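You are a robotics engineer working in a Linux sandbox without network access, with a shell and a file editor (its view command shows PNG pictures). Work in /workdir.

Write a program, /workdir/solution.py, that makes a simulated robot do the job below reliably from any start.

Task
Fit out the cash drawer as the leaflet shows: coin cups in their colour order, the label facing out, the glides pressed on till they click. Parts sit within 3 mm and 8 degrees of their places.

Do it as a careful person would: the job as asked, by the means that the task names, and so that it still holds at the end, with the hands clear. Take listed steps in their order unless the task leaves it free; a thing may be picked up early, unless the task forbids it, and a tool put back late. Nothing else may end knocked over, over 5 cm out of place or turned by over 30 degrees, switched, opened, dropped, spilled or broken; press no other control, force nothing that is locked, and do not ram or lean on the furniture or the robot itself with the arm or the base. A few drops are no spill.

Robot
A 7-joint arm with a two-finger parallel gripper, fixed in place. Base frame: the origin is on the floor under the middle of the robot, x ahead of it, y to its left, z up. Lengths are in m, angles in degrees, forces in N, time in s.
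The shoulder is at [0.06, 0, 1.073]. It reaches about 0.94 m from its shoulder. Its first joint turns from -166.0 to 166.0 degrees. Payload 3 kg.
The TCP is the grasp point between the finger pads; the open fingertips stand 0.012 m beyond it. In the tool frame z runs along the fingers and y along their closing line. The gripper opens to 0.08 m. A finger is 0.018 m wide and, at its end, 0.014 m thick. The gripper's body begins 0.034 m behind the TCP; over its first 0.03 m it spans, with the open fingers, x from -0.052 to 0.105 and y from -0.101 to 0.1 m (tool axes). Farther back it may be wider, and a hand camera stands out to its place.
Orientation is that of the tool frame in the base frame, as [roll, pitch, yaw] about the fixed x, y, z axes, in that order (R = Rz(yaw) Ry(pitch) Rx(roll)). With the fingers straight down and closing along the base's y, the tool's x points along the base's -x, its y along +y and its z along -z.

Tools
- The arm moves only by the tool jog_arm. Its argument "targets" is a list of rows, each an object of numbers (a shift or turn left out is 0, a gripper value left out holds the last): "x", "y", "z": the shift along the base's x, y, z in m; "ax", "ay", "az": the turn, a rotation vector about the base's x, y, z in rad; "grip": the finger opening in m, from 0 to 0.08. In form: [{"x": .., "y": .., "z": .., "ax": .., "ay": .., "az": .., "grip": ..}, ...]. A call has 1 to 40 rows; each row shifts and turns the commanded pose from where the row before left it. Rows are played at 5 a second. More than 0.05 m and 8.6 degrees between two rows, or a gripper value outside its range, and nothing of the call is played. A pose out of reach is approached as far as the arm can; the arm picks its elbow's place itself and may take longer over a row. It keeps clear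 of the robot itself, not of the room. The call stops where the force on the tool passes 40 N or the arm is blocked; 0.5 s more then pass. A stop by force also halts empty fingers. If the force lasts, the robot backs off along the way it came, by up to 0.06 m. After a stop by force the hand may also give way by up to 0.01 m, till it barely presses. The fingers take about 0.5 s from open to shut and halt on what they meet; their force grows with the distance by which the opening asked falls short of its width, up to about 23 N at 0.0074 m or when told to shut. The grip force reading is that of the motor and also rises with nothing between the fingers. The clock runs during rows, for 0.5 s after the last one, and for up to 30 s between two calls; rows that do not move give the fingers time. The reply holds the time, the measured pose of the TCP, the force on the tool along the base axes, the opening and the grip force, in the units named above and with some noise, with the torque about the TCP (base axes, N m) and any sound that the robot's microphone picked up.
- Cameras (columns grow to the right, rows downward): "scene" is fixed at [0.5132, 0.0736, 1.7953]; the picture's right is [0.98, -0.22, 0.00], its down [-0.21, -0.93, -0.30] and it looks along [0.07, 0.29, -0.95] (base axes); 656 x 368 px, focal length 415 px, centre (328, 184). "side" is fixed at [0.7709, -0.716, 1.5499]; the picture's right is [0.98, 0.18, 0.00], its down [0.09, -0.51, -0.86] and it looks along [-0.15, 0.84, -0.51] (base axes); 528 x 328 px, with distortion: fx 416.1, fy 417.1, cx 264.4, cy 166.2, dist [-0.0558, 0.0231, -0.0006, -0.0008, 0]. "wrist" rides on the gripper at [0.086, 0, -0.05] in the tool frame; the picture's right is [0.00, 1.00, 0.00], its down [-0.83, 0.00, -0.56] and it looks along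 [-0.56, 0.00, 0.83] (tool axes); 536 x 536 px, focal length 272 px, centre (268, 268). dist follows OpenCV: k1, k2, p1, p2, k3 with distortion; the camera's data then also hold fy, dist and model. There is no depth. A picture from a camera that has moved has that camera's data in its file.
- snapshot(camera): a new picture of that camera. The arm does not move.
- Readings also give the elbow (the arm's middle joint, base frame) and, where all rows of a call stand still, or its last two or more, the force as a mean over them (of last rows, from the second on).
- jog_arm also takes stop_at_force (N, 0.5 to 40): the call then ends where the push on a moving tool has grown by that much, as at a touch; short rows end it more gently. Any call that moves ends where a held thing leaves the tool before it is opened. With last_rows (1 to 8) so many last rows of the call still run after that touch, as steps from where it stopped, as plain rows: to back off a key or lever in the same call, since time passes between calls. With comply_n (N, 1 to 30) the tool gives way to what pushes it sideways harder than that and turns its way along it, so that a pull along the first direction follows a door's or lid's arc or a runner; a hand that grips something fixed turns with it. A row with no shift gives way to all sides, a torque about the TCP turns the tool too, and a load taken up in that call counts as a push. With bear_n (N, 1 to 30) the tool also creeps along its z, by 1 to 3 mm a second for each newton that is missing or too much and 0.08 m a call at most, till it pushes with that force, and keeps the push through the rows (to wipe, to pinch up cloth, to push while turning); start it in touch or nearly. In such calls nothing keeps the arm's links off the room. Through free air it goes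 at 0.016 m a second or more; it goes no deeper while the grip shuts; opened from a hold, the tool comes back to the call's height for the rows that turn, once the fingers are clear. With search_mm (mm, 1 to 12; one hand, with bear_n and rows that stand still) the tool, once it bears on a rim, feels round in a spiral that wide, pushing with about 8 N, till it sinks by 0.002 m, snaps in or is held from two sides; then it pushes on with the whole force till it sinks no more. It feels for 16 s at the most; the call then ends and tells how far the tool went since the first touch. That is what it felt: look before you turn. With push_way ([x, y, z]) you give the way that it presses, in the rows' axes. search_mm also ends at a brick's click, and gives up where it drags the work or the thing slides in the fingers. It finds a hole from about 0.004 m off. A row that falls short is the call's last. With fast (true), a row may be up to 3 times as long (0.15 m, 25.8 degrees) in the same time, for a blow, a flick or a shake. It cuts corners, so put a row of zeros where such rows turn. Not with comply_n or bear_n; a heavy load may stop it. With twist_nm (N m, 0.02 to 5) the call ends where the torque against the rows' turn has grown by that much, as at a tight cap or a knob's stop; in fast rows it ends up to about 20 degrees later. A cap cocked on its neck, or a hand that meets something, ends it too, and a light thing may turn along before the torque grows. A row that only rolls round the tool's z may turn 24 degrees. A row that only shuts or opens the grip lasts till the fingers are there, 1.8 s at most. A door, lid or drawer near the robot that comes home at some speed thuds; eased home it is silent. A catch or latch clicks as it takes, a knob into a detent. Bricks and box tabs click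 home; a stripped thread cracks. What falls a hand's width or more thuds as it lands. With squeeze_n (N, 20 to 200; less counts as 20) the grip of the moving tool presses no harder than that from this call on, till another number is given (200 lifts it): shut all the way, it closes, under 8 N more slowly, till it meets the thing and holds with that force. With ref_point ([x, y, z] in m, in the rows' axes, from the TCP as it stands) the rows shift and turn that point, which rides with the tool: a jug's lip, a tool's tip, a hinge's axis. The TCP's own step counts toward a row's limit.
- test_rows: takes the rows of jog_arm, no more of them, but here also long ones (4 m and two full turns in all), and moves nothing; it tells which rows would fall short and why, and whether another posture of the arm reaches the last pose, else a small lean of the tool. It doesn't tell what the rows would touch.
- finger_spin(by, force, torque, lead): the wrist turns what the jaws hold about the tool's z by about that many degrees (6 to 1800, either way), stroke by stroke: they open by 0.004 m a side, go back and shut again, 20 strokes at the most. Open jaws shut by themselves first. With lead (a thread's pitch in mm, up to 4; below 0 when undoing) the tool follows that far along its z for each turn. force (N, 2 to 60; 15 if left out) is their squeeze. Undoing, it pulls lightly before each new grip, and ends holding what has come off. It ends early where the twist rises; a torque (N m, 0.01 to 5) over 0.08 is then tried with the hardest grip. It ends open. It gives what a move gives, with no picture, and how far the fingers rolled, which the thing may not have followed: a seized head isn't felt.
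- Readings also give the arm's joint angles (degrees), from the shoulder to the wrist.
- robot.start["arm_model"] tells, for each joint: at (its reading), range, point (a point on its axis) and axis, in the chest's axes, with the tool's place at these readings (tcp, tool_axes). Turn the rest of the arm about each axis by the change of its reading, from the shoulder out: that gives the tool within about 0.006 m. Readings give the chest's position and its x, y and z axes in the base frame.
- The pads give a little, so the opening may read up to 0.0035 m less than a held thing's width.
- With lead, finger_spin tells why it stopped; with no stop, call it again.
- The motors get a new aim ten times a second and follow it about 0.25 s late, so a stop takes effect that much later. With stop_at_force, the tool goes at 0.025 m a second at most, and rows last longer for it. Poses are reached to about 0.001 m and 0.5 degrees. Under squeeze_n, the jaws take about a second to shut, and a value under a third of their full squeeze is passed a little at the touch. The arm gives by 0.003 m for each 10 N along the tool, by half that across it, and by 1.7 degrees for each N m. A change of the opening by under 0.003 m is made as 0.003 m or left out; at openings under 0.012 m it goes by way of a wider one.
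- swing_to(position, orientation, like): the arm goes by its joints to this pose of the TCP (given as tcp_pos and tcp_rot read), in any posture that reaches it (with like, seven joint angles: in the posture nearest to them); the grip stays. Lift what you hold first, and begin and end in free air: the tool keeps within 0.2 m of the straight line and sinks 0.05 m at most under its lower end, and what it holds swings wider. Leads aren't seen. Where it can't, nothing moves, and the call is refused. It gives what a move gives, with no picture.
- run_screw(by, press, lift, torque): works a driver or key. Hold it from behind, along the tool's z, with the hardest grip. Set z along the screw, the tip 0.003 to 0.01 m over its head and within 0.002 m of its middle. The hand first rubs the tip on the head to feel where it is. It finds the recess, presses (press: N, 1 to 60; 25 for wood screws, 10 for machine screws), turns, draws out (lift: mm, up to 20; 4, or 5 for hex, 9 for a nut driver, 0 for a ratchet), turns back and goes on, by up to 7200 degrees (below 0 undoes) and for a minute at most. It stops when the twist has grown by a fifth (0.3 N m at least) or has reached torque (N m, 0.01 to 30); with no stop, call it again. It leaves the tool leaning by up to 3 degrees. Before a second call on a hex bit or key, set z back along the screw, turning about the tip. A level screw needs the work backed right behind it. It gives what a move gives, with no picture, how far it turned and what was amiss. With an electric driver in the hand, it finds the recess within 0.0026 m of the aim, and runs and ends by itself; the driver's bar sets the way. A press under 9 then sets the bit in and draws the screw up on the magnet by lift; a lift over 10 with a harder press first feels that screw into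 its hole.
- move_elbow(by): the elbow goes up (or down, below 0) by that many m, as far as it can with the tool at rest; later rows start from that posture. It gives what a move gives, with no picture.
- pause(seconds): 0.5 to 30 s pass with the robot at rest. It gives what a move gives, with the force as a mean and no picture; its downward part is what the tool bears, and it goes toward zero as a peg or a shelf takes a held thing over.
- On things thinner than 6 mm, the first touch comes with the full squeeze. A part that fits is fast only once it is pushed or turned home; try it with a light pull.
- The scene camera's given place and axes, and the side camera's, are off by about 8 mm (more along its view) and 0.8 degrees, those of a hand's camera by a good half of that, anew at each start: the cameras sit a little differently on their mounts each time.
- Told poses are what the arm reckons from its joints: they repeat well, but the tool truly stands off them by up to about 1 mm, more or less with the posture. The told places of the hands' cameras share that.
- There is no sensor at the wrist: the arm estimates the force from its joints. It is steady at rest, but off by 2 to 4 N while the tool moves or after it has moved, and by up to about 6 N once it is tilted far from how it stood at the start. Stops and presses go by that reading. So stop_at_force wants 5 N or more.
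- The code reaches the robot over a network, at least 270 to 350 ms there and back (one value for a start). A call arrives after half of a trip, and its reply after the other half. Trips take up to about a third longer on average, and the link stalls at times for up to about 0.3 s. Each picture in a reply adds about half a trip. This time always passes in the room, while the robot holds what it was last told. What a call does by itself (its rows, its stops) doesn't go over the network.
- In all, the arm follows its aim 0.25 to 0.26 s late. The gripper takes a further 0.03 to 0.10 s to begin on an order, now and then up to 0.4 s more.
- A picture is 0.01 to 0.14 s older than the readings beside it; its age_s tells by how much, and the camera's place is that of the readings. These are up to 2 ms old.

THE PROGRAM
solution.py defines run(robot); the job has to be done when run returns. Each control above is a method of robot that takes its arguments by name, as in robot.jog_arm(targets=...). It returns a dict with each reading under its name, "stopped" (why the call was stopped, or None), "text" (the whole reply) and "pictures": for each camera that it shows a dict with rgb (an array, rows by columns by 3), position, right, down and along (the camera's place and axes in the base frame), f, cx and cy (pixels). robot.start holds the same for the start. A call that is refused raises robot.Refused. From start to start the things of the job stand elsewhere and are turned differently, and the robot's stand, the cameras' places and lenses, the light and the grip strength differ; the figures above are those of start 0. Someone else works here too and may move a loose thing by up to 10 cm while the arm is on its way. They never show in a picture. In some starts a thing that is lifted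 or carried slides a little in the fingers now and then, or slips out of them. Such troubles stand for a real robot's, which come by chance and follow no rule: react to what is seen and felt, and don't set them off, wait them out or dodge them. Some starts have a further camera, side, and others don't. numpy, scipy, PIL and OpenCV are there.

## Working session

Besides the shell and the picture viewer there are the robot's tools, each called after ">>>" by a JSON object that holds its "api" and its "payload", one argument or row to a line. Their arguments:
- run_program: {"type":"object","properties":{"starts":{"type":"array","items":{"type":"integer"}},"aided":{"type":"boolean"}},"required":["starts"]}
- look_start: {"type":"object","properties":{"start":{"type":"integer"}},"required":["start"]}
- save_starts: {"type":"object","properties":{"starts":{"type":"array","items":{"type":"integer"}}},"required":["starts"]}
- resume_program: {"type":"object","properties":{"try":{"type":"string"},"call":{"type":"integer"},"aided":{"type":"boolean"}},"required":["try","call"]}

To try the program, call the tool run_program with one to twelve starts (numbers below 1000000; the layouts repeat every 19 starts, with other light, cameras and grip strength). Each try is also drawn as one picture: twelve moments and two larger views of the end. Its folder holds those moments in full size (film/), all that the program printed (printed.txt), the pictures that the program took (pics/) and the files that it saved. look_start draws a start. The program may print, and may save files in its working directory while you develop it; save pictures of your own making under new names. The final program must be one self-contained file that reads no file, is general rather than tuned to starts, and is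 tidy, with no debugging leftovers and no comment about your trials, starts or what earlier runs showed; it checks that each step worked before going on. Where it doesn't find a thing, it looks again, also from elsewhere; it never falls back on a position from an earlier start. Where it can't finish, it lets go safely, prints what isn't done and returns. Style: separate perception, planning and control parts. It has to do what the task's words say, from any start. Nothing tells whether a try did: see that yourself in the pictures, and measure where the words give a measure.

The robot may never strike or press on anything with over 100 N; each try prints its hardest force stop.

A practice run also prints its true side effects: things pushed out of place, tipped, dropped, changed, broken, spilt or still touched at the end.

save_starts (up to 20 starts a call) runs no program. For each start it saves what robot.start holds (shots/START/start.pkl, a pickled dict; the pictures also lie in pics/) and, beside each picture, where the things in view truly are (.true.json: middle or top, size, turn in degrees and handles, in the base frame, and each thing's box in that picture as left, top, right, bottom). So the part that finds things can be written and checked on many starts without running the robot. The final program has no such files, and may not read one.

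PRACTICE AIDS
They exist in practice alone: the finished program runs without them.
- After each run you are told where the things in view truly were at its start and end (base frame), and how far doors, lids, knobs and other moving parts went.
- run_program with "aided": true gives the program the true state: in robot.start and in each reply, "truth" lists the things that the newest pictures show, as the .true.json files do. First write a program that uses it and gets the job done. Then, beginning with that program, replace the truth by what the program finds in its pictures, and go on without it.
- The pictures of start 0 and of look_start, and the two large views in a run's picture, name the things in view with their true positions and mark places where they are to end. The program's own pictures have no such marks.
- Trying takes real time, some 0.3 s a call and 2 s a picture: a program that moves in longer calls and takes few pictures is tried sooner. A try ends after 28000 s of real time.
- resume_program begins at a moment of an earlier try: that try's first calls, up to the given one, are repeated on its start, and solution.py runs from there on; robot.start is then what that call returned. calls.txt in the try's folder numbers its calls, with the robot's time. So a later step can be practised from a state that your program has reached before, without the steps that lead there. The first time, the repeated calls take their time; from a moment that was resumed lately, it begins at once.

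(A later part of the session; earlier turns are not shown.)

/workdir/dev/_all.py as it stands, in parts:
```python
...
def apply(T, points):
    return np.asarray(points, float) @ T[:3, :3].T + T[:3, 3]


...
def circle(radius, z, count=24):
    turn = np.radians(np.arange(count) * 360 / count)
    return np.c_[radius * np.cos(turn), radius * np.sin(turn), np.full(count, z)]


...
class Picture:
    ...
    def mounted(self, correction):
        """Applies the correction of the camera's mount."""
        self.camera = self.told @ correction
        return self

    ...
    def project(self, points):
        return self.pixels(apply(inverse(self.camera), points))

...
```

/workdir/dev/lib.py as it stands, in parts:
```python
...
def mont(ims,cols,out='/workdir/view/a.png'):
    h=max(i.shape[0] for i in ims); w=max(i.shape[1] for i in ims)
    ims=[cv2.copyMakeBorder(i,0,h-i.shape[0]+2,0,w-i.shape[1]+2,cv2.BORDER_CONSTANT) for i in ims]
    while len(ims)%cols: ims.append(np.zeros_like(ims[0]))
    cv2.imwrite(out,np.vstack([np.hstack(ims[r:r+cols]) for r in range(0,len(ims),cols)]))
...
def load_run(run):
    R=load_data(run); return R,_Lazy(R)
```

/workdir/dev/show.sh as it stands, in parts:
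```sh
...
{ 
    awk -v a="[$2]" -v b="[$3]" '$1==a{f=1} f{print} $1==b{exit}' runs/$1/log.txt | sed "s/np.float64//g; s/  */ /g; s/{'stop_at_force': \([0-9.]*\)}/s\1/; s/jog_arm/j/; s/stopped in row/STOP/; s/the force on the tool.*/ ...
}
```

```bash
cd /workdir; ls runs | tail -20; ls runs/030_start60; grep -n "^\[45[0-9]\]\|^\[4[6-9][0-9]\]\|^\[50[0-9]\]" runs/030_start60/log.txt | sed "s/np.float64//g; s/  */ /g; s/{'stop_at_force': \([0-9.]*\)}/s\1/; s/jog_arm/j/; s/stopped in row/STOP/; s/the force on the tool.*//; s/ q=.*//" | cut -c1-150 | head -70
```

```text
027_start38
027_start39
027_start40
027_start42
027_start43
027_start48
028_start38
028_start48
029_start50
029_start51
029_start52
029_start53
029_start54
029_start55
030_start60
030_start61
030_start62
030_start63
030_start64
030_start65
calls.txt
data.pkl
film
film.png
log.txt
pics
printed.txt
rgb0.pkl
rgb1.pkl
rgb2.pkl
rgb3.pkl
solution.py
524:[451] pic 71 t=962.3
526:[452] j 6 s8.0 [ -0.11 -203.97 56.75] F [0.6, 0.5, -0.2] op 0.0798 
527:[453] j 5 s8.0 [ 0.52 -204.46 46.15] F [1.1, 0.5, -0.3] op 0.0798 
528:[454] j 4 s8.0 [ 0.45 -204.39 35.85] F [2.1, -0.4, -1.0] op 0.0798 
529:[455] j 4 s8.0 [ 0.1 -204.32 30.45] F [0.9, -0.2, -1.1] op 0.0798 
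530:[456] j 1 [ 1.16 -204.11 30.95] F [3.7, -2.6, -0.3] op 0.0703 
531:[457] j 5 [ 0.59 -204.11 50.35] F [0.4, 0.1, -1.4] op 0.0703 
533:[458] j 7 [ -0.43 -144.43 98.45] F [0.2, 0.9, -1.3] op 0.0703 
534:[460] pic 72 t=977.1
537:[461] j 6 s8.0 [ -0.29 -144. 70.95] F [0.2, 1.1, -0.4] op 0.0703 
538:[462] j 5 s8.0 [ -0.07 -144.36 66.45] F [0.6, 0.2, -0.3] op 0.0703 
539:[463] j 3 s8.0 [ 0.35 -144.5 65.45] F [0.3, -0.7, -2.0] op 0.0703 
540:[464] j 16 s8.0 [ 0.78 -145.2 61.15] F [0.3, 0.7, -0.8] op 0.0703 STOP 5: 
541:[465] j 4 [ 0.49 -144.92 73.45] F [1.0, 0.3, -2.7] op 0.0703 
542:[466] j 3 [ 0.28 -144.43 97.55] F [0.1, 0.9, -0.4] op 0.0703 
543:[468] pic 73 t=989.4
546:[469] j 5 s8.0 [ 0.14 -145.28 74.55] F [1.1, 0.5, -1.7] op 0.0703 
547:[470] j 4 s8.0 [ -0.14 -144.85 70.35] F [0.0, -0.1, -0.8] op 0.0703 
548:[471] j 3 s8.0 [ -0.14 -144.85 70.15] F [0.6, -0.6, -1.1] op 0.0703 
549:[472] j 3 s8.0 [ -0.07 -145.21 70.05] F [0.4, -0.1, -1.0] op 0.0703 
550:[473] j 18 s8.0 [ 0.56 -145.28 63.35] F [0.7, 0.3, 0.2] op 0.0703 STOP 8: 
551:[474] j 5 [ 0.14 -144.71 77.55] F [1.1, 0.0, -2.2] op 0.0703 
552:[475] j 3 s8.0 [ 0.28 -145.13 74.65] F [1.1, 0.2, -1.4] op 0.0703 
553:[476] j 5 s8.0 [ 1.34 -145.77 69.35] F [-0.3, -0.4, -0.6] op 0.0703 
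554:[477] j 3 s8.0 [ 1.34 -145.49 69.75] F [0.6, 1.0, -1.7] op 0.0703 
555:[478] j 3 s8.0 [ 0.78 -145.2 69.45] F [1.1, -0.6, -0.4] op 0.0703 
556:[479] j 18 s8.0 [ 0.85 -145.28 63.15] F [0.0, 0.5, 0.2] op 0.0703 STOP 6: 
557:[480] j 5 [ 1.13 -145.28 77.25] F [0.2, -0.2, -2.5] op 0.0703 
558:[481] j 3 s8.0 [ -0.29 -144.71 74.75] F [0.4, 0.2, -1.1] op 0.0703 
559:[482] j 5 s8.0 [ -0.57 -144.85 69.55] F [1.4, 0.7, -0.3] op 0.0703 
560:[483] j 18 s8.0 [ -0.85 -144.99 63.15] F [-0.4, -0.8, -0.7] op 0.0703 STOP 8: 
561:[484] j 5 [ -1.13 -144.99 76.85] F [1.0, 0.6, -1.7] op 0.0703 
562:[485] j 3 s8.0 [ -0. -144.71 74.55] F [-0.2, 0.3, -1.4] op 0.0703 
563:[486] j 5 s8.0 [ 0.28 -144.57 69.95] F [0.0, 1.4, -1.1] op 0.0703 
564:[487] j 18 s8.0 [ 0.28 -144.71 62.95] F [-0.5, -0.7, 0.9] op 0.0703 STOP 7: 
565:[488] j 5 [ 0.21 -144.78 76.85] F [0.4, 0.1, -2.3] op 0.0703 
566:[489] j 3 s8.0 [ 0.21 -144.78 75.35] F [0.8, 0.7, -2.0] op 0.0703 
567:[490] j 5 s8.0 [ 0.42 -145.56 69.15] F [0.3, -0.2, -1.1] op 0.0703 
568:[491] j 18 s8.0 [ 0.49 -145.49 62.65] F [0.5, 0.1, 1.2] op 0.0703 STOP 8: 
569:[492] j 5 [ 0.71 -145.42 76.55] F [0.6, 0.5, -2.0] op 0.0703 
570:[493] j 4 [ -0.07 -145.06 99.15] F [1.0, 0.7, -1.3] op 0.0703 
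571:[495] pic 74 t=1036.0
574:[496] j 5 s8.0 [ 0.63 -145.77 78.05] F [0.3, 0.6, -0.7] op 0.0703 
575:[497] j 4 s8.0 [ 0.28 -145.42 73.15] F [0.9, 0.2, -0.9] op 0.0703 
576:[498] j 21 s8.0 [ 0.56 -145.42 63.75] F [0.0, -0.2, -0.9] op 0.0703 STOP 10: 
577:[499] j 5 {'bear_n': 10, 'search_mm': 3.0, 'push_way': [0, 0, -1]} [ 1.27 -153.34 49.75] F [1.0, 0.2, -0.7] op 0.0707 the tool went since the firs
578:[500] j 6 s8.0 [ 1.06 -153.41 48.75] F [1.9, -0.1, -0.4] op 0.0707 STOP 4: 
580:[501] j 1 [ 1.06 -153.41 48.75] F [1.5, -0.1, 0.0] op 0.0802 
581:[502] j 5 [ 1.06 -153.55 88.85] F [0.1, 0.8, -1.4] op 0.0802 
582:[503] j 1 [ 0.99 -153.48 88.75] F [0.2, 0.7, -1.4] op 0.0502 
583:[504] j 3 [ -0.36 -135.02 88.55] F [0.1, 0.5, -1.0] op 0.0502 
584:[505] j 5 s8.0 [ -0.01 -134.81 72.75] F [1.0, -0.2, 0.2] op 0.0502 
585:[506] j 24 s20 [ 0.06 -134.74 50.15] F [-3.6, -3.9, 14.4] op 0.0498 
586:[507] j 4 [ -0.36 -134.74 68.45] F [1.0, -0.4, -1.5] op 0.0502 
589:[508] j 2 [ 0.99 -144.85 99.25] F [1.4, -0.1, -1.3] op 0.0502 
590:[509] j 1 [ 0.92 -144.78 99.05] F [1.7, -0.3, -1.1] op 0.0802 
```

```bash
cd /workdir; cat dev/hooks.py; cat dev/more.py 2>/dev/null | head -40; cat dev/v.py
```

```text
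# ---- dev hooks
import pickle as _pk, time as _time
_LOG=open('log.txt','w'); _SH=[]; _ST={}
np.set_printoptions(suppress=True,linewidth=200,precision=2)
def log(*a): print(*a,file=_LOG,flush=True)
class _Robot:
    def __init__(s,r): s.r=r; s.start=r.start; s.Refused=r.Refused; s.n=0; s.clock=0; s.truth=None
    def __getattr__(s,name):
        def call(**k):
            out=getattr(s.r,name)(**k); s.n+=1; s.clock=out.get('clock',s.clock)
            if name=='snapshot':
                s.truth=out.get('truth'); j=_ST.get('job'); arm=_ST.get('arm')
                d=dict(out['pictures'][k['camera']]); d.update(camera=k['camera'],call=s.n,truth=s.truth,tool=arm.tool,opening=arm.opening,joints=arm.joints)
                if j: d.update(mount=j.bench.mount,drawer=j.bench.drawer,parts=[(p.kind.name,p.pose.copy(),p.fitted) for p in j.bench.parts])
                _SH.append(d); log(f'[{s.n}] pic {len(_SH)-1} t={s.clock} q={arm.joints}')
            elif name!='pause' or 'sound' in out['text']:
                extra=[l for l in out['text'].split('\n') if not any(l.startswith(w) for w in ('clock','tcp_','force','wrist_t','opening','finger_f','joint','elbow','chest','mean force','truth'))]
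                j=_ST.get('job'); at=''
                if j and j.bench.drawer is not None and 'tcp_pos' in out: at=apply(inverse(j.bench.drawer),1000*np.array(out['tcp_pos']))
                log(f'[{s.n}] {name}',len(k.get('targets',())),{a:b for a,b in k.items() if a!='targets'} or '',at,'F',out.get('force'),'op',out.get('opening'),' | '.join(extra)[:300])
            return out
        return call
def _wrap(owner,name,after):
    f=owner[name] if isinstance(owner,dict) else getattr(owner,name)
    def g(*a,**k):
        try: r=f(*a,**k)
        except Setback as e:
            log('  SETBACK in',name,e); raise
        after(r,*a,**k); return r
    if isinstance(owner,dict): owner[name]=g
    else: setattr(owner,name,g)
def _six(T): return np.r_[T[:3,3],turn_of(T)]
_G=globals()
_wrap(Arm,'__init__',lambda r,s,*a:_ST.update(arm=s))
_wrap(Job,'__init__',lambda r,s,*a:_ST.update(job=s))
_wrap(_G,'calibrate',lambda r,s,g:log('  calib',len(s),_six(r[0]),r[1][:3,3],round(yaw_of(r[1]),3)))
_wrap(_G,'catch_drawer',lambda r,p,g,room:log('  catch',r and (_six(inverse(g)@r[0]),round(r[1].support,2),r[1].count)))
_wrap(_G,'spot_drawer',lambda r,*a:log('  spot',[(T[:3,3].round(),round(yaw_of(T))) for T in r[:3]]))
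#MORE
_run=run
def run(robot):
    t=_time.process_time(); R=_ST['robot']=_Robot(robot)
    try: _run(R)
    except Exception:
        import traceback; log(traceback.format_exc()); print(traceback.format_exc()[-600:])
    finally:
        for k in range(0,len(_SH),50): _pk.dump([cv2.imencode('.png',d.pop('rgb'))[1] for d in _SH[k:k+50]],open(f'rgb{k//50}.pkl','wb'))
        j=_ST.get('job'); _pk.dump(dict(shots=_SH,start={k:v for k,v in robot.start.items() if k!='pictures'},mount=j and j.bench.mount,drawer=j and j.bench.drawer),open('data.pkl','wb')); log('cpu',_time.process_time()-t)
def _loc(T): return inverse(_ST['job'].bench.drawer)@T
def _truth(part):
    tr=_ST['robot'].truth
    if not tr: return ''
    L=tr if isinstance(tr,list) else sum([v for v in tr.values() if isinstance(v,list)],[])
    c=np.vstack(part.kind.shape.corners); mid=apply(part.pose,(c.min(0)+c.max(0))/2); D=_ST['job'].bench.drawer
    L=[t for t in L if isinstance(t,dict) and 'centre' in t and part.kind.name.split()[-1] in t['name']]
    if not L: return ''
    t=min(L,key=lambda t:np.linalg.norm(1000*np.array(t['centre'])-mid))
    return f"est-true {(mid-1000*np.array(t['centre']))@D[:3,:3]} tilt {t['tilt']}"
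def _ov(*it): _SH[-1].setdefault('overlay',[]).extend(it)
_fits=[]
_wrap(_G,'fit_edges',lambda r,*a,**k:_fits.append(r))
def _refit(f):
    def g(s,part,picture):
        b=part.pose; _fits.clear(); r=f(s,part,picture); _ov((part.kind.name,part.pose))
        log('  refit',part.kind.name,r,_six(inverse(b)@part.pose),[(round(x.support,2),x.count) for x in _fits],_truth(part)); return r
    return g
Bench.refit=_refit(Bench.refit)
def _inhand(f):
    def g(s,part,picture,held):
        _fits.clear(); r=f(s,part,picture,held); _ov((part.kind.name,picture.tool@r))
        log('  in_hand',_six(inverse(held)@r),[(round(x.support,2),x.count) for x in _fits],_truth(dataclasses.replace(part,pose=picture.tool@r))); return r
    return g
Bench.in_hand=_inhand(Bench.in_hand)
def _din(r,s,p):
    _ov(('drawer',r)); at=p.tool[:3,3].copy(); at[2]=s.drawer[2,3]+50; q=apply(inverse(s.drawer),at)
    log('  drawer_in',apply(inverse(s.drawer)@r,q)-q,turn_of(inverse(s.drawer)@r),round(_fits[-1].support,2),_fits[-1].count)
_wrap(Bench,'drawer_in',_din)
_wrap(Hand,'press',lambda r,s,p,f:log('  PRESSED',p.kind.name,f,np.round(r,2)))
_wrap(Job,'secure',lambda r,s,p,g,c:log('  SECURE',p.kind.name,r,_six(inverse(g)@_loc(p.pose))))
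for _n in ('travel','sight','measure','set_down'): _wrap(Hand,_n,lambda *a:0)
_wrap(Job,'fetch',lambda *a:0)
_wrap(Hand,'set_down',lambda r,s,T:log('  SET DOWN',_six(_loc(T))))
_wrap(Job,'look_round',lambda r,s,k,*a:log('  REVIEW',k.name,np.round(a),[('*'*int(p.fallen),_loc(p.pose)[:3,3].round().astype(int).tolist()) for p in s.bench.spare(k)],'missing',[q.name for q in KINDS if s.bench.missing(q)]))
_wrap(Hand,'lower',lambda r,s,p,*a:log('  INSERTED',s.part.kind.name,_six(inverse(p)@_loc(s.arm.tool@s.held))))
_wrap(Hand,'take',lambda r,s,p,g,w:log('  TAKEN',p.kind.name,p.colour,_six(_loc(p.pose)),'heading',round(wrap(yaw_of(_loc(s.arm.tool))+180)),'lean',round(180-tilt_of(s.arm.tool)),_six(s.held@g)))
_wrap(Job,'survey',lambda r,s:log('  SURVEY',s.order,len(s.bench.parts)))
_wrap(Planner,'righting',lambda r,s,p:log('  RIGHTING',p.kind.name,'tilt',round(tilt_of(p.pose)),'at',r[0][:3,3].round(),'w',r[1],'leans',round(180-tilt_of(p.pose@r[0])),round(180-tilt_of(r[2])),'left',round(tilt_of(r[2]@inverse(r[0]))),_loc(r[2])[:3,3].round()))
def _fl(r,ps,m,k,seed,o):
from lib import *
# v.py run cols size idx[:x0,y0,x1,y1]...  (-o overlay of the model as it stood at the next picture)
a=sys.argv[1:]; ov='-o' in a; a=[x for x in a if x!='-o']
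R,P=load_run(a[0]); ims=[]
for f in a[3:]:
    crop=None
    if ':' in f: f,c=f.split(':'); crop=tuple(int(x) for x in c.split(','))
    i=int(f); p=P[i]; items=[]
    if ov:
        items=p.d.get('overlay') 
        items=[(DRAWER if n=='drawer' else KIND[n].shape,T) for n,T in items] if items else [(DRAWER,R['drawer'])]
    ims.append(draw(p,items,scale=int(a[2]),crop=crop or (0,0,*p.size),flip=p.tool is not None,label=i))
mont(ims,int(a[1]))
```

```bash
cd /workdir; sed -n '525p;532p;535,536p;544,545p;572,573p;579p;587,588p' runs/030_start60/log.txt | cut -c1-250; echo; for r in runs/030_start6[1-5] runs/027_* runs/024_* ; do echo $r; awk '/TAKEN pull/{f=1} f&&/in_hand|drawer_in|INSERTED|TAKEN/{print} /SECURE pull/{exit}' $r/log.txt | sed "s/np.float64//g; s/  */ /g" | cut -c1-170; awk '/TAKEN pull/{f=1} f&&/stopped in row/{n++} /INSERTED pull/{print "   touches",n; exit}' $r/log.txt; done 2>/dev/null | head -90
```

```text
  refit pull True [ 0.02 -0.4  -0.2  -0.39 -0.    0.01] [(np.float64(0.93), 138)] est-true [-0.59  1.6  -1.43] tilt 3
  TAKEN pull None [   0.39 -186.6     4.65    2.61   -0.      0.14] heading 90 lean 0 [ 0.18  0.    0.58  0.   -2.51 -0.  ]
  in_hand [-0.57 -0.14  0.08 -1.11  0.26  0.91] [(np.float64(0.87), 111)] est-true [-0.15  1.07 -0.92] tilt 1
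  drawer_in [0.29 0.21 0.07] [-0.03  0.02  0.06] 0.95 596
  in_hand [ 0.61  0.27 -0.93 -0.03 -1.15 -0.08] [(np.float64(0.84), 108)] est-true [ 0.17 -0.13 -0.55] tilt 3
  drawer_in [ 0.13 -0.   -0.16] [-0.03  0.06  0.04] 0.97 604
  in_hand [-0.73  1.69  1.35  2.37  1.17  0.32] [(np.float64(0.89), 116)] est-true [-0.48  0.72 -1.33] tilt 3
  drawer_in [0.19 0.12 0.02] [-0.    0.05  0.05] 0.96 606
  INSERTED pull [ 0.39 -6.77  5.2   1.93 -0.11  1.53]
  PRESSED pull 20 [-9.08  0.37]
  SECURE pull False [ 0.  0.  0.  0.  0. -0.]

runs/030_start61
 TAKEN pull None [ 0.18 -185.85 4.55 3.54 -0.01 0.25] heading 90 lean 0 [ 0. 0. 0.18 0. -3.34 0. ]
 in_hand [-0.19 -0.38 -0.15 -1.3 0.06 0.21] [((0.94), 119)] est-true [-0.67 2.62 -0.59] tilt 1
 drawer_in [ 0.42 0.38 -0.07] [0.04 0.03 0.06] 0.36 267
 INSERTED pull [0.31 0.51 0.16 0.05 0.16 0.1 ]
   touches 1
runs/030_start62
 TAKEN pull None [ 0.35 -186.43 4.42 2.55 0. -0.04] heading 90 lean 0 [-0.15 0. 0.19 0. -2.75 0. ]
 in_hand [-0.13 -0.33 -0.29 -1.17 0.05 0.21] [((0.94), 117)] est-true [-0.56 0.85 -1.28] tilt 1
 drawer_in [ 0.26 0.13 -0.14] [-0.03 0. 0.07] 0.96 618
 INSERTED pull [ 0.4 0.46 -0.11 -0.22 -0.05 0.34]
   touches 
runs/030_start63
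runs/030_start64
 TAKEN pull None [ 0. -186.01 4.66 3.06 -0. 0.04] heading 90 lean 0 [ 0.41 0. 0.62 0. -2.76 -0. ]
 in_hand [-0.04 -0.28 -0.06 -0.61 -0.07 0.21] [((0.97), 120)] est-true [-1.26 1.67 -2.28] tilt 0
 drawer_in [-0.18 0.23 0.02] [-0.03 0.06 0.1 ] 0.92 626
 INSERTED pull [ 0.09 0.31 0.38 -0.14 0.23 0.05]
   touches 1
runs/030_start65
 TAKEN pull None [ 0.05 -186.63 4.67 2.6 -0. 0.07] heading 90 lean 0 [ 0.38 0. 0.75 0. -2.5 -0. ]
 in_hand [-1. 0.47 -0.42 0.24 0.7 1.1 ] [((0.9), 122)] est-true [-1.75 1.99 -1.75] tilt 1
 drawer_in [-0.11 0.25 -0.22] [-0.04 0.07 0.08] 0.96 628
 INSERTED pull [-0.01 -0.05 0.24 -0.06 0. 0.42]
   touches 1
runs/027_start38
 TAKEN pull None [ -0.13 -187.22 4.86 2.26 -0.01 0.13] heading 90 lean 0 [ 0.1 0. -0.33 0. -2.26 0. ]
 in_hand [ 0.45 -0.07 -0.55 -0.7 -0.33 -0.54] [((0.94), 116)] est-true [ 0.07 0.38 -2.2 ] tilt 0
 drawer_in [-0.26 -0.21 -0.19] [-0.04 -0.04 -0.03] 0.97 622
 INSERTED pull [-0.46 -0.01 0.52 -0.24 0.17 -0.21]
   touches 1
runs/027_start39
 TAKEN pull None [ 0.2 -186.77 5.02 2.8 0. -0.12] heading 90 lean 0 [ 0.22 0. -0.01 0. -2.5 0. ]
 in_hand [ 0.14 -0.32 0.22 -1.56 -0.2 -0.07] [((0.86), 109)] est-true [-0.15 0.18 -1.37] tilt 1
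 drawer_in [0.36 0.05 0.17] [0.01 0.08 0.04] 0.27 214
 INSERTED pull [ 0.27 -0.21 0.75 -0.17 -0.1 -0.13]
   touches 1
runs/027_start40
 TAKEN pull None [ -0.33 -186.16 4.13 2.24 -0. 0.12] heading 90 lean 0 [ 0.04 0. -0.46 0. -2.24 0. ]
 in_hand [ 0.52 0.12 -0.06 -0.44 -0.36 -0.67] [((0.91), 123)] est-true [-0.14 1.84 -0.73] tilt 0
 drawer_in [-0.17 0.31 -0.16] [0. 0. 0.06] 0.97 605
 INSERTED pull [-0.46 0.26 -0.01 -0.01 0.04 0.11]
   touches 
runs/027_start42
runs/027_start43
 TAKEN pull None [ 0.23 -185.53 4.6 4.27 0. -0.03] heading 90 lean 0 [ 0.64 0. 0.32 -0. -4.37 -0. ]
 in_hand [ 0.91 -0.36 -0.1 -0.47 -0.63 -0.93] [((0.91), 123)] est-true [ 0.25 2.32 -1.32] tilt 0
 drawer_in [ 0.61 0.07 -0.09] [ 0.04 0.05 -0.03] 0.97 585
 INSERTED pull [ 0.67 -0.01 0.32 -0. -0.13 -0.03]
   touches 
runs/027_start48
runs/024_start14
 TAKEN pull None [ 0.45 -186.53 4.37 2.27 -0. 0.02] heading 90 lean 0 [ 0.77 0. 0.38 0. -1.97 -0. ]
 in_hand [ 0.16 0.21 0.13 -0.23 0.08 -0.37] [((0.96), 119)] est-true [ 0.05 1.21 -0.32] tilt 0
 drawer_in [-0.52 0.46 -0.07] [-0.05 0.03 -0.04] 0.95 652
 INSERTED pull [-0.54 0.56 0.3 -0.26 0.08 0.03]
   touches 
runs/024_start16
runs/024_start17
 TAKEN pull None [ 0.3 -185.41 4.26 3.76 -0. 0.03] heading 90 lean 0 [ 0.34 0. 0.46 -0. -3.76 -0. ]
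 in_hand [-0.1 -0.5 0.1 -0.58 -0.17 0.38] [((0.98), 121)] est-true [-0.2 2.01 -1.48] tilt 1
 drawer_in [ 0.61 0.19 -0.09] [-0. 0.05 0.05] 0.99 626
 INSERTED pull [ 0.21 0.39 0.01 -0.11 0.13 0.16]
   touches 1
runs/024_start18
runs/024_start26
 TAKEN pull None [ 0.41 -186.43 4.57 2.41 0. -0.04] heading 90 lean 0 [ 0.09 0. 0.77 0. -2.31 0. ]
 in_hand [-0.39 -0.07 -0.11 -0.69 0.13 0.63] [((0.9), 114)] est-true [-0.34 2.35 -1.88] tilt 1
 drawer_in [ 0.4 0.31 -0.28] [0.02 0.1 0.08] 0.97 595
 INSERTED pull [ 0.55 0.55 0.36 0.22 0.23 -0.08]
   touches 1
runs/024_start32
 TAKEN pull None [ 0.08 -185.92 4.28 2.85 -0. 0.02] heading 90 lean 0 [-0.13 0. -0.24 0. -3.05 -0. ]
 in_hand [-0.04 -0.95 0.13 -1.4 0.1 -0.02] [((0.95), 120)] est-true [-0.33 1.98 -1.56] tilt 1
 drawer_in [-0.17 -0.04 -0.25] [0. 0.06 0.05] 0.99 607
 INSERTED pull [-0.04 -0.12 0.21 0.05 0.1 -0.04]
   touches 1
```

```bash
cd /workdir; cat src/20_shapes.py | sed -n 60,171p
```

```text
def divider_shape(half, slots=()):
    shape = Shape(2.0)
    cuts = [-half] + [slot + side * 3.8 for slot in slots for side in (-1, 1)] + [half]
    for a, b in zip(cuts[::2], cuts[1::2]):
        shape.line((a + 1, -1, 44), (b - 1, -1, 44), 1).line((a + 1, 1, 44), (b - 1, 1, 44), -1)
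    for x, y in grid((-half, half), (-1, 1)):
        shape.line((x, y, 20), (x, y, 43))
    return shape.block((-half, -1, 0), (half, 1, 44))


def plate_ends(length, height):
    """The two ends of a plate's bright top edge."""
    shape = Shape(0.25)
    for side in (-1, 1):
        shape.line((side * length / 2, -0.6, height), (side * length / 2, 0.6, height), side)
    return shape


def plate_corners(length, height):
    """The four corners of a plate that is seen edge-on."""
    shape = Shape(0.25)
    for x, z in grid((-length / 2, length / 2), (0, height)):
        shape.line((x, -0.6, z), (x, 0.6, z))
    return shape.block((-length / 2, -1, 0), (length / 2, 1, height))


def weight_shape():
    shape = Shape(2.0)
    shape.ring(36.8 * Z, 3.25, -1).body(np.vstack([circle(7, 2), circle(7, 36.1), circle(6.2, 36.9)]))
    tongue = np.vstack([circle(11.1, 0), [(-14.5, -68, 0), (-9, -76.1, 0), (9, -76.1, 0), (14.5, -68, 0)]])
    return shape.body(np.vstack([tongue, tongue + 2 * Z]), -1)


def cup_shape():
    shape = Shape(2.5)
    shape.body(np.vstack([rounded(28.3, 20.3, 5.3, 0.2), rounded(30, 22, 7, 2.8), rounded(30, 22, 7, 33.4)]))
    shape.path(rounded(28.27, 20.23, 5.5, 33.65), -1, closed=True)
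    return shape.body(grid((-1.4, 1.4), (-19, 19), (33, 45.7)))


def barrel_shape():
    """The lock's barrel, with the lock's body as a bare solid."""
    barrel = np.vstack([circle(5.9, 0), circle(5.9, 4.6), circle(5, 5.5)])
    return Shape(1.5).block((-15, -7, 0), (15, 7, 30)).body(apply(pose((0, -7, 18.45), (90, 0, 0)), barrel))


def lock_shape():
    shape = barrel_shape().path([(-15, -7, 30), (15, -7, 30), (15, 7, 30), (-15, 7, 30)], closed=True)
    for x, y in grid((-15, 15), (-7, 7)):
        shape.line((x, y, 12), (x, y, 29))
    return shape.box((-7.8, -1.8, 30), (7.8, 1.8, 44))


def label_shape():
    shape = Shape(1.5)
    shape.line((-24, -1, 38), (24, -1, 38), 1).line((-24, 1, 38), (24, 1, 38), -1)
    for x, y in grid((-25, 25), (-1, 1)):
        shape.line((x, y, 12), (x, y, 37))
    return shape.block((-25, -1, 0), (25, 1, 38))


def pull_shape():
    """The pull's frame lies midway between the tips of its pins."""
    shape = Shape(1.5)
    for x in (-32, 32):
        shape.ring((x, 0, 29.25), 3.95).flank((x, 0, 21), (x, 0, 27.5), 5.4).rod((x, 0, 20), (x, 0, 28.5), 5.3)
        shape.flank((x, 0, 12), (x, 0, 19), 2.95).rod((x, 0, 0), (x, 0, 20), 2.9)
        shape.flank((x, -7, 24.25), (x, -19, 24.25), 3.9).rod((x, 0, 24.25), (x, -24, 24.25), 3.8)
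    return shape.flank((-24, -26.1, 24.25), (24, -26.1, 24.25), 3.9).rod((-30, -26.1, 24.25), (30, -26.1, 24.25), 3.8)


def glide_shape():
    return Shape(1.5).ring(12 * Z, 6.85).body(np.vstack([circle(8, 0), circle(8, 10.7), circle(6.85, 12)]))


FINGERTIP = 12.0


def finger_shape(opening):
    """The two fingers, in the tool frame."""
    shape, gap = Shape(), opening / 2
    shape.margin = 0.0
    for side in (-1, 1):
        shape.block((-10, side * (gap - 0.3), -10), (10, side * (gap + 14.5), 12))
        shape.hull(np.vstack([grid((-10.5, 10.5), side * (gap + np.array([5, 15.5])), [-6]),
                              grid((-12, 12), side * (gap + np.array([13, 27])), [-24]),
                              grid((-12, 12), side * (gap + np.array([13, 29])), [-40])]))
    return shape


def opening_for(width):
    return min(80.0, max(width + 10, 15))


@functools.cache
def hand_points(opening):
    """Points on the hand wherever it could come to touch something, in the tool frame."""
    def skin(low, high, step=6.0):
        points = grid(*(np.linspace(a, b, max(2, math.ceil(abs(b - a) / step) + 1)) for a, b in zip(low, high)))
        return points[((points == low) | (points == high)).any(1)]

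    gap = opening / 2
    fingers = np.vstack([skin((-9, gap, -6), (9, gap + 14, 12), 3)]
                        + [skin((-11, gap + out - 8, z), (11, gap + out, z - 0.1))
                           for out, z in ((17, -11), (20.5, -16), (24, -21), (27, -26))])
    return np.vstack([fingers, fingers * (1, -1, 1), skin((-23, -101, -40), (23, 101, -34)),
                      skin((68, -17, -85), (105, 17, -44)), skin((-52, -60, -85), (-30, 60, -42), 8),
                      skin((-45, -104, -150), (35, 104, -60), 25), skin((-55, -55, -300), (55, 55, -150), 40)])


DRAWER, LEAFLET, GROUND = drawer_shape(), leaflet_shape(), ground_shape()
```

```bash
cd /workdir; python dev/v.py 030_start60 2 700 -o 72:130,150,410,400 74:130,150,410,400 && grep -n "SOCKETS" src/*.py | head; sed -n 1,60p src/20_shapes.py
```

```text
src/20_shapes.py:11:POCKET, HOLDER, SOCKETS = (89.95, -110.8), (-91.9, -123.6), (0.0, -128.2)
src/20_shapes.py:31:        socket = np.array([side * 32, SOCKETS[1], 0])
src/25_kinds.py:97:    "pull", pull_shape(), AHEAD, IN_SLOT, 360, [upright(*SOCKETS, 17.15)],
# ----------------------------------------------------------------------------
# The shapes of the things
#
# The drawer's frame lies on the table under the middle of its tray: x to the right, y to the
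# rear.  A part's frame lies at the middle of its foot and has the drawer's axes once it is fitted.
# ----------------------------------------------------------------------------

RIM, FLOOR, FRONT = 53.0, 6.0, -121.85
CELLS = (-108.0, -36.0, 36.0, 108.0)
CROSS_GUIDES, LONG_GUIDE, PIN_ROW = (-72.0, 0.0, 72.0), -46.75, 84.0
POCKET, HOLDER, SOCKETS = (89.95, -110.8), (-91.9, -123.6), (0.0, -128.2)
STUDS = [(x, y) for y in (80.1, -76.8) for x in (-155.1, 155.1)]
BOARDS = [((-395, -210, 0), (-195, 105, 18)), ((195, -205, 0), (400, 90, 12))]


def drawer_shape():
    shape = Shape(2.5)
    x, y, (px, py), hx = 143.35, 99.77, POCKET, HOLDER[0]
    shape.line((-148, FRONT, RIM), (px - 9, FRONT, RIM), 1).line((px + 9, FRONT, RIM), (148, FRONT, RIM), 1)
    shape.line((-140, -y, RIM), (140, -y, RIM), -1).line((-140, y, RIM), (140, y, RIM), 1)
    shape.line((-140, 102.95, RIM), (140, 102.95, RIM), -1).line((-140, FRONT, 3.3), (140, FRONT, 3.3), 1)
    shape.path([(px + a, py + b, RIM) for a, b in
                ((-6.6, -7.4), (-15.4, -7.4), (-15.4, 7.4), (15.4, 7.4), (15.4, -7.4), (6.6, -7.4))], 1)
    shape.block((-152, FRONT, 0), (152, -y, RIM)).block((-146, y, 0), (146, 103, RIM))
    for side in (-1, 1):
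        shape.line((side * 164, -97, 52.85), (side * 164, 98, 52.85), side)
        shape.line((side * x, -97, RIM), (side * x, 97, RIM), -side)
        shape.line((side * 152.1, -120, RIM), (side * 152.1, -102, RIM), side)
        shape.line((px + side * 6.6, FRONT, 37), (px + side * 6.6, FRONT, 52))
        shape.block((side * x, -y, 0), (side * 164, 103, 52.85))
        socket = np.array([side * 32, SOCKETS[1], 0])
        shape.ring(socket + 37.15 * Z, 3.2, -1).flank(socket + 16 * Z, socket + 33 * Z, 6.7)
        shape.rod(socket + 14 * Z, socket + 36.5 * Z, 6.6)
        shape.line((hx + side * 28.2, -128.4, 17), (hx + side * 28.2, -128.4, 42))
        shape.line((hx + side * 22.75, -128.4, 20), (hx + side * 22.75, -128.4, 40))
        shape.block((hx + side * 22.75, -128.4, 15.4), (hx + side * 28.2, FRONT, 41))
        for wall in (-1, 1):
            shape.line((side * 138, LONG_GUIDE + wall * 1.3, 10), (side * 138, LONG_GUIDE + wall * 1.3, 42), wall * side)
            for guide in CROSS_GUIDES:
                shape.line((guide + wall * 1.3, side * 95, 10), (guide + wall * 1.3, side * 95, 42), -wall * side)
    for cell in CELLS:
        shape.flank((cell, PIN_ROW, 14), (cell, PIN_ROW, 40), 2.95)
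    for stud in STUDS:
        shape.flank((*stud, 54), (*stud, 59), 2.4).rod((*stud, RIM), (*stud, 61), 2.3)
    return shape


def leaflet_shape():
    """The room that the leaflet and its stand take up behind the drawer."""
    return Shape().hull([(x, y, z) for x in (-225, 225) for y, z in ((128, 0), (132, 40), (277, 322), (330, 0))])


def ground_shape():
    """What a fallen part may lie on or against: the boards and the rack round the drawer, its floor and its pins."""
    shape = Shape().block(*BOARDS[0]).block(*BOARDS[1]).block((-149, -213, 0), (149, -177, 18))
    for cell in CELLS:
        shape.rod((cell, PIN_ROW, 0), (cell, PIN_ROW, 45), 3)
    return shape.block((-146, -100, 0), (146, 100, FLOOR))
```

View /workdir/view/a.png

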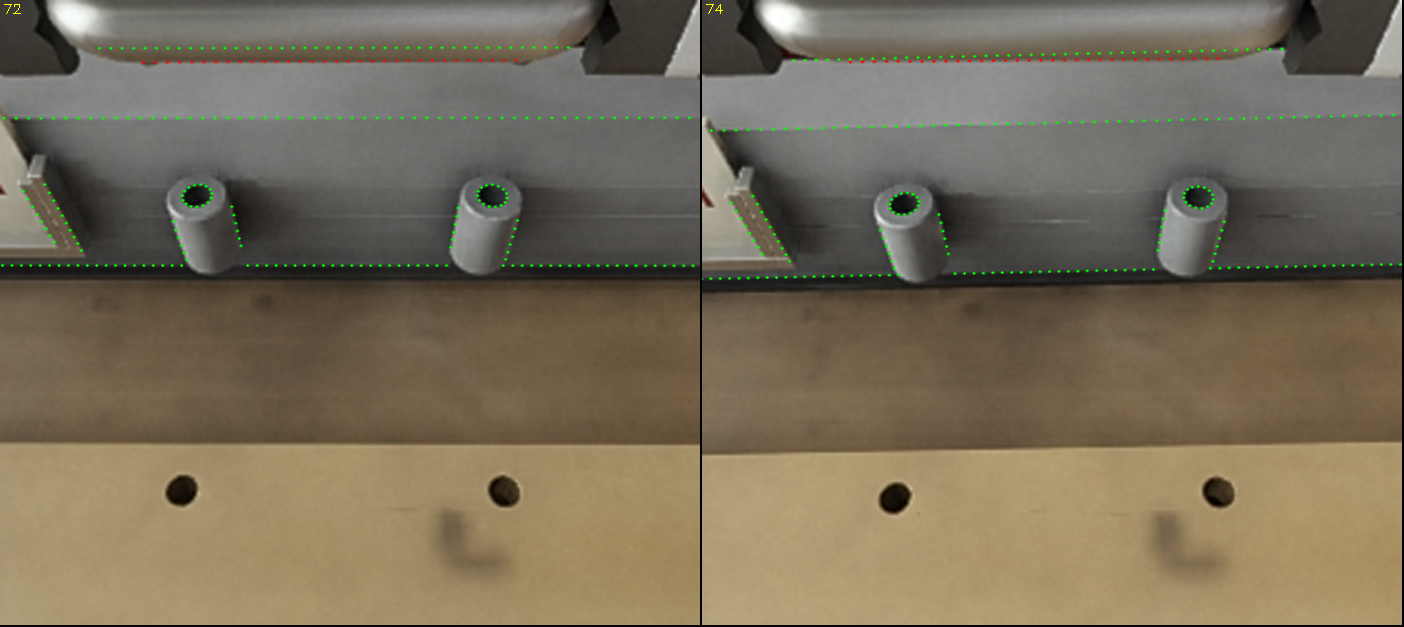

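```bash
cd /workdir; python dev/v.py 030_start60 1 1100 -o 72:110,70,430,200 73:110,70,430,200 74:110,70,430,200
```

```text
(no output)
```

View /workdir/view/a.png

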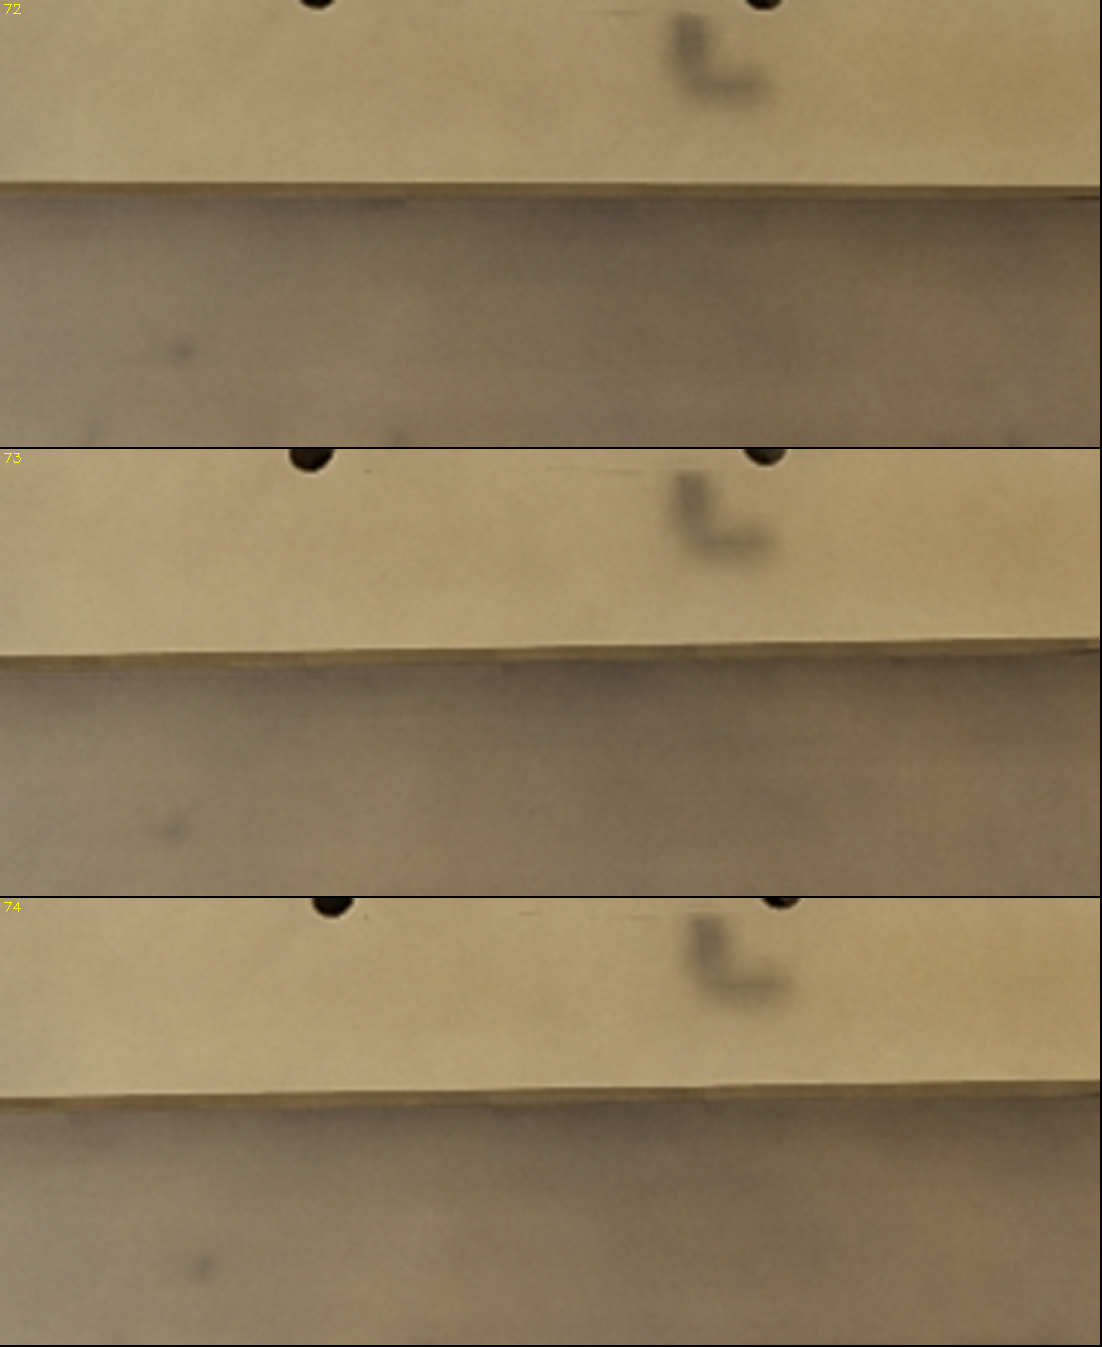

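```bash
cd /workdir; python dev/v.py 030_start60 1 1000 -o 72:110,365,430,480 73:110,365,430,480 74:110,365,430,480
```

```text
(no output)
```

View /workdir/view/a.png

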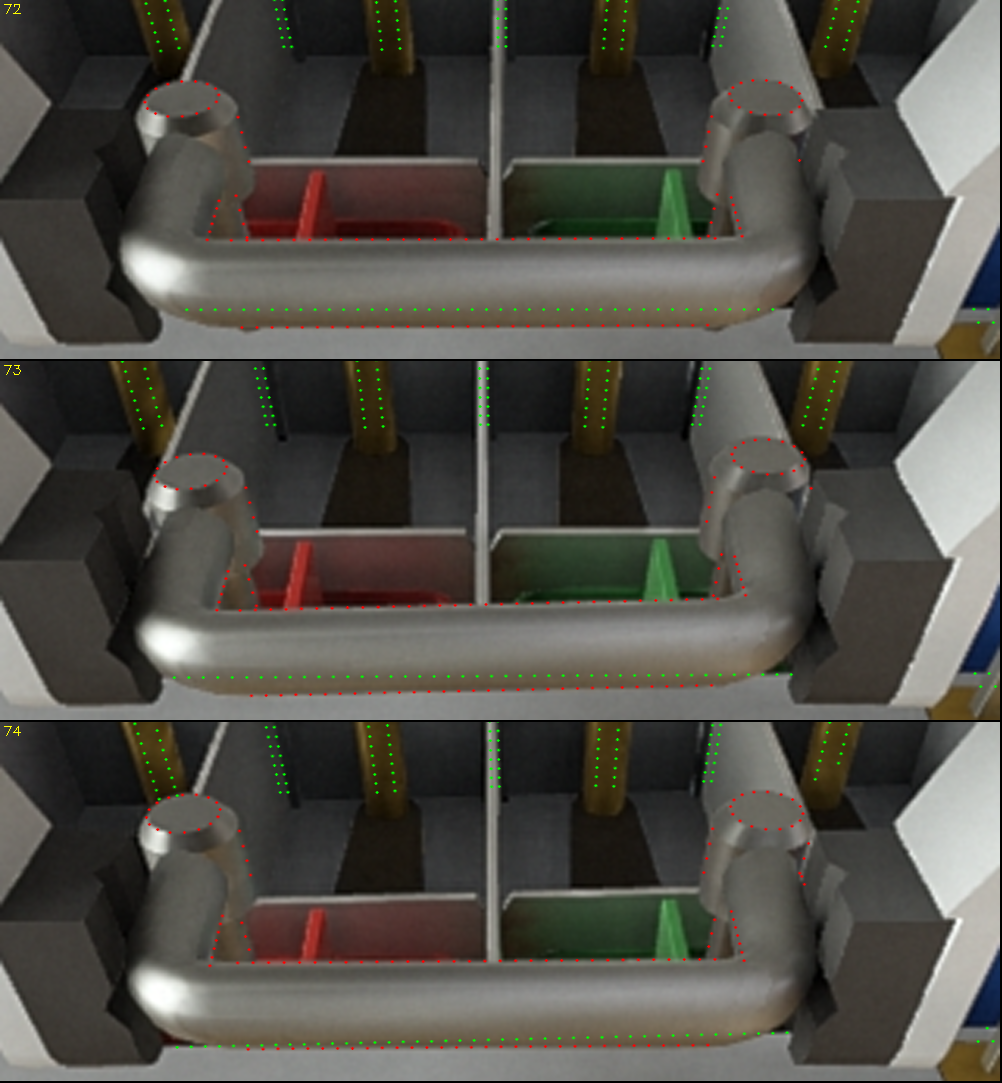

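```bash
cd /workdir; cat dev/lib.py | head -70; sed -n 1,75p src/30_pictures.py
```

```text
import glob, pickle, sys, os
_src=''.join(open(f).read()+'\n\n' for f in sorted(glob.glob('/workdir/src/[0-9]*.py')))
open('/workdir/dev/_all.py','w').write(_src)
exec(compile(_src,'/workdir/dev/_all.py','exec'))
KIND={k.name:k for k in KINDS}
np.set_printoptions(suppress=True,linewidth=200,precision=2)
def tool_of(p):
    T=np.eye(4); T[:3,:3]=Rotation.from_euler('xyz',p['rot'],degrees=True).as_matrix(); T[:3,3]=1000*np.array(p['tcp']); return T
def load_shots(run):
    out=[]
    for p in pickle.load(open(run+'/shots.pkl','rb')):
        q=Picture(p,tool_of(p),p['opening']*1000); q.name=p['name']; q.O=p['O']*1000; q.truth=p.get('truth'); out.append(q)
    return out
def draw(pic,items,scale=3,crop=None,pad=25,flip=True,label=None):
    px=[]
    for it in items:
        s=Sighting(pic,*it); px.append(s.image(it[1])[0])
    if crop is None:
        a=np.vstack(px+[np.zeros((0,2))]); crop=(0,0,*pic.size) if len(a)==0 else (*np.maximum(a.min(0)-pad,0).astype(int),*np.minimum(a.max(0)+pad,pic.size).astype(int))
    if scale>20: scale=scale/max(crop[2]-crop[0],crop[3]-crop[1])
    im=cv2.resize(pic.rgb[crop[1]:crop[3],crop[0]:crop[2],::-1],None,fx=scale,fy=scale,interpolation=cv2.INTER_CUBIC)
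    for a,c in zip(px,itertools.cycle([(0,0,255),(0,255,0),(255,0,255),(255,255,0)])):
        for q in (a-crop[:2]+.5)*scale-.5: cv2.circle(im,tuple((q*16).round().astype(int)),13,c,-1,cv2.LINE_AA,4)
    if flip: im=np.ascontiguousarray(im[::-1,::-1])
    if label is not None: cv2.putText(im,str(label),(3,13),0,.45,(0,255,255),1)
    return im
def mont(ims,cols,out='/workdir/view/a.png'):
    h=max(i.shape[0] for i in ims); w=max(i.shape[1] for i in ims)
    ims=[cv2.copyMakeBorder(i,0,h-i.shape[0]+2,0,w-i.shape[1]+2,cv2.BORDER_CONSTANT) for i in ims]
    while len(ims)%cols: ims.append(np.zeros_like(ims[0]))
    cv2.imwrite(out,np.vstack([np.hstack(ims[r:r+cols]) for r in range(0,len(ims),cols)]))
def parametric(build,P,views,prior=2.0,reaches=(5,3,2,2),quiet=False,free=None,mount=None):
    """offline: fit named dimensions. build(dict)->Shape; views: (picture,T or func(P)->T,others).
    free=(mm,deg): per-view camera errors kept in picture.err; mount: dict with 'M' refined too"""
    from scipy.spatial import cKDTree
    names=list(P); x0=np.array([P[k] for k in names],float); x=x0.copy(); n=len(x); nv=len(views)
    for p,_,_ in views:
        if not hasattr(p,'err'): p.err=np.zeros(6)
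    for reach in reaches:
        if mount is not None:
            for p,_,_ in views: p.camera=p.told@mount['M']@offset(p.err)
        def outl(xx):
            d=dict(zip(names,xx)); return build(type('g',(),d)),d
        sh,d=outl(x); seen=[]; Ts=[]
        for p,T,o in views:
            TT=T(d) if callable(T) else T; Ts.append(TT); seen.append(Sighting(p,sh,TT,o).match(TT,reach))
        err=np.concatenate([-s.distance for s in seen]); tr=np.concatenate([s.weight for s in seen]); J=[]
        for e in np.eye(n):
            sh2,d2=outl(x+1e-3*e); col=[]; sh2.solids=[]
            for s,(p,T,o) in zip(seen,views):
                TT=T(d2) if callable(T) else T
                if not len(s.points): continue
                pts=sh2.outline(apply(inverse(TT),p.eye))[0]; dd,i=cKDTree(pts).query(s.points)
                col.append(np.where(dd<.02,((p.project(apply(TT,pts[i]))-s.pixels)*s.normals).sum(1)/1e-3,0))
            J.append(np.concatenate(col))
        J=np.array(J).T; pr=np.full(n,prior); cur=x-x0
        if free:
            B=np.zeros((len(err),6*nv+6)); k=0
            for j,(s,T) in enumerate(zip(seen,Ts)):
                c=s.picture.camera; m=len(s.points)
                for a,e in enumerate(np.eye(6)):
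                    B[k:k+m,6*j+a]=B[k:k+m,6*nv+a]=(s.misfit(c@inverse(offset(.01*e))@inverse(c)@T)-s.misfit(T))/.01
                k+=m
            J=np.c_[J,B]; pr=np.r_[pr,np.tile(np.repeat(free,3),nv),np.repeat(mount.get('sd',(3,.3)),3)]; cur=np.r_[cur,np.concatenate([p.err for p,_,_ in views]),np.zeros(6)]
        step=np.zeros(len(pr))
        for sc in np.geomspace(reach/2,reach/3,6):
            w=tr/(1+((err+J@step)/sc)**2)**2; H=J.T@(J*w[:,None])+np.diag(pr**-2.)
            step=-np.linalg.solve(H,J.T@(w*err)+cur/pr**2)
        x=x+step[:n]
        if free:
# ----------------------------------------------------------------------------
# Perception: pictures, and fitting shapes to their edges
# ----------------------------------------------------------------------------

GAMMA = 2.2


class Picture:
    """A camera picture with its pose and, for the hand camera, the hand that shows in it."""

    def __init__(self, data, tool=None, opening=None):
        self.rgb = np.asarray(data["rgb"])
        self.size = np.array(self.rgb.shape[1::-1])
        u, _, vt = np.linalg.svd(np.c_[data["right"], data["down"], data["along"]])
        self.told = np.eye(4)
        self.told[:3, :3] = u @ vt
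        self.told[:3, 3] = 1000 * np.asarray(data["position"])
        self.camera = self.told
        self.focal = np.array([data["f"], data.get("fy", data["f"])])
        self.centre = np.array([data["cx"], data["cy"]]) - 0.5
        self.distortion = data.get("dist")
        self.tool, self.opening = tool, opening
        self.blockers = [] if tool is None else [(finger_shape(opening), tool)]
        self.tone = np.sqrt(self.rgb.astype(np.float32) + 8) * 16
        self.linear = (self.rgb.astype(np.float32) + 8) ** GAMMA
        self._gradients = {}

    def mounted(self, correction):
        """Applies the correction of the camera's mount."""
        self.camera = self.told @ correction
        return self

    @property
    def eye(self):
        return self.camera[:3, 3]

    def pixels(self, local):
        """Pixels of points given in the camera's frame."""
        n = local[..., :2] / np.maximum(local[..., 2:], 1e-3)
        if self.distortion is not None:
            r2 = np.minimum((n ** 2).sum(-1, keepdims=True), 1.5)
            n = n * (1 + self.distortion[0] * r2 + self.distortion[1] * r2 ** 2)
        return n * self.focal + self.centre

    def project(self, points):
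        return self.pixels(apply(inverse(self.camera), points))

    def rays(self, pixels):
        n = (np.asarray(pixels, float) - self.centre) / self.focal
        return np.concatenate([n, np.ones_like(n[..., :1])], -1) @ self.camera[:3, :3].T

    def on_level(self, pixels, z):
        """Where the rays through the pixels meet the level z."""
        rays = self.rays(pixels)
        return self.eye + rays * (z - self.eye[2]) / np.minimum(rays[..., 2:], -1e-6)

    def inside(self, pixels, border=5):
        return ((pixels > border) & (pixels < self.size - 1 - border)).all(-1)

    def shows(self, points, others=()):
        """Which points lie in the picture with neither the hand nor the other things before them."""
        shown = self.inside(self.project(points))
        for shape, T in itertools.chain(self.blockers, others):
            back = inverse(T)
            shown[shown] = ~shape.hides(apply(back, points[shown]), apply(back, self.eye), shape.margin)
        return shown

    def colours(self, points):
        """The colours at points of the base frame."""
        px = self.project(points).astype(np.float32).reshape(-1, points.shape[-2], 2)
        return cv2.remap(self.rgb, px, None, cv2.INTER_LINEAR).reshape(points.shape).astype(np.float32)

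    def gradients(self, blur):
        """Products of the colour gradients (xx, xy, yy), and the gradient of brightness."""
        if blur not in self._gradients:
```

```bash
cd /workdir; cat > dev/q20.py <<'E'
from lib import *
R,P=load_run('030_start60')
p=P[72].mounted(R['mount']); g=p.opening/2
ims=[]
for side,crop in ((1,(370,365,440,460)),(-1,(100,365,170,460))):
    sc=7
    im=cv2.resize(np.clip(p.rgb[crop[1]:crop[3],crop[0]:crop[2],::-1]*1.6,0,255).astype(np.uint8),None,fx=sc,fy=sc,interpolation=cv2.INTER_CUBIC)
    for z in range(-8,13,2):
        for d in (0,2,4):
            q=(p.project(apply(p.tool,[(9,side*(g+d),z)]))[0]-crop[:2]+.5)*sc-.5
            cv2.circle(im,tuple(q.round().astype(int)),2,(0,0,255) if z==0 else (0,255,0),-1)
    ims.append(np.ascontiguousarray(im[::-1,::-1]))
mont(ims,2)
E
python dev/q20.py
```

```text
(no output)
```

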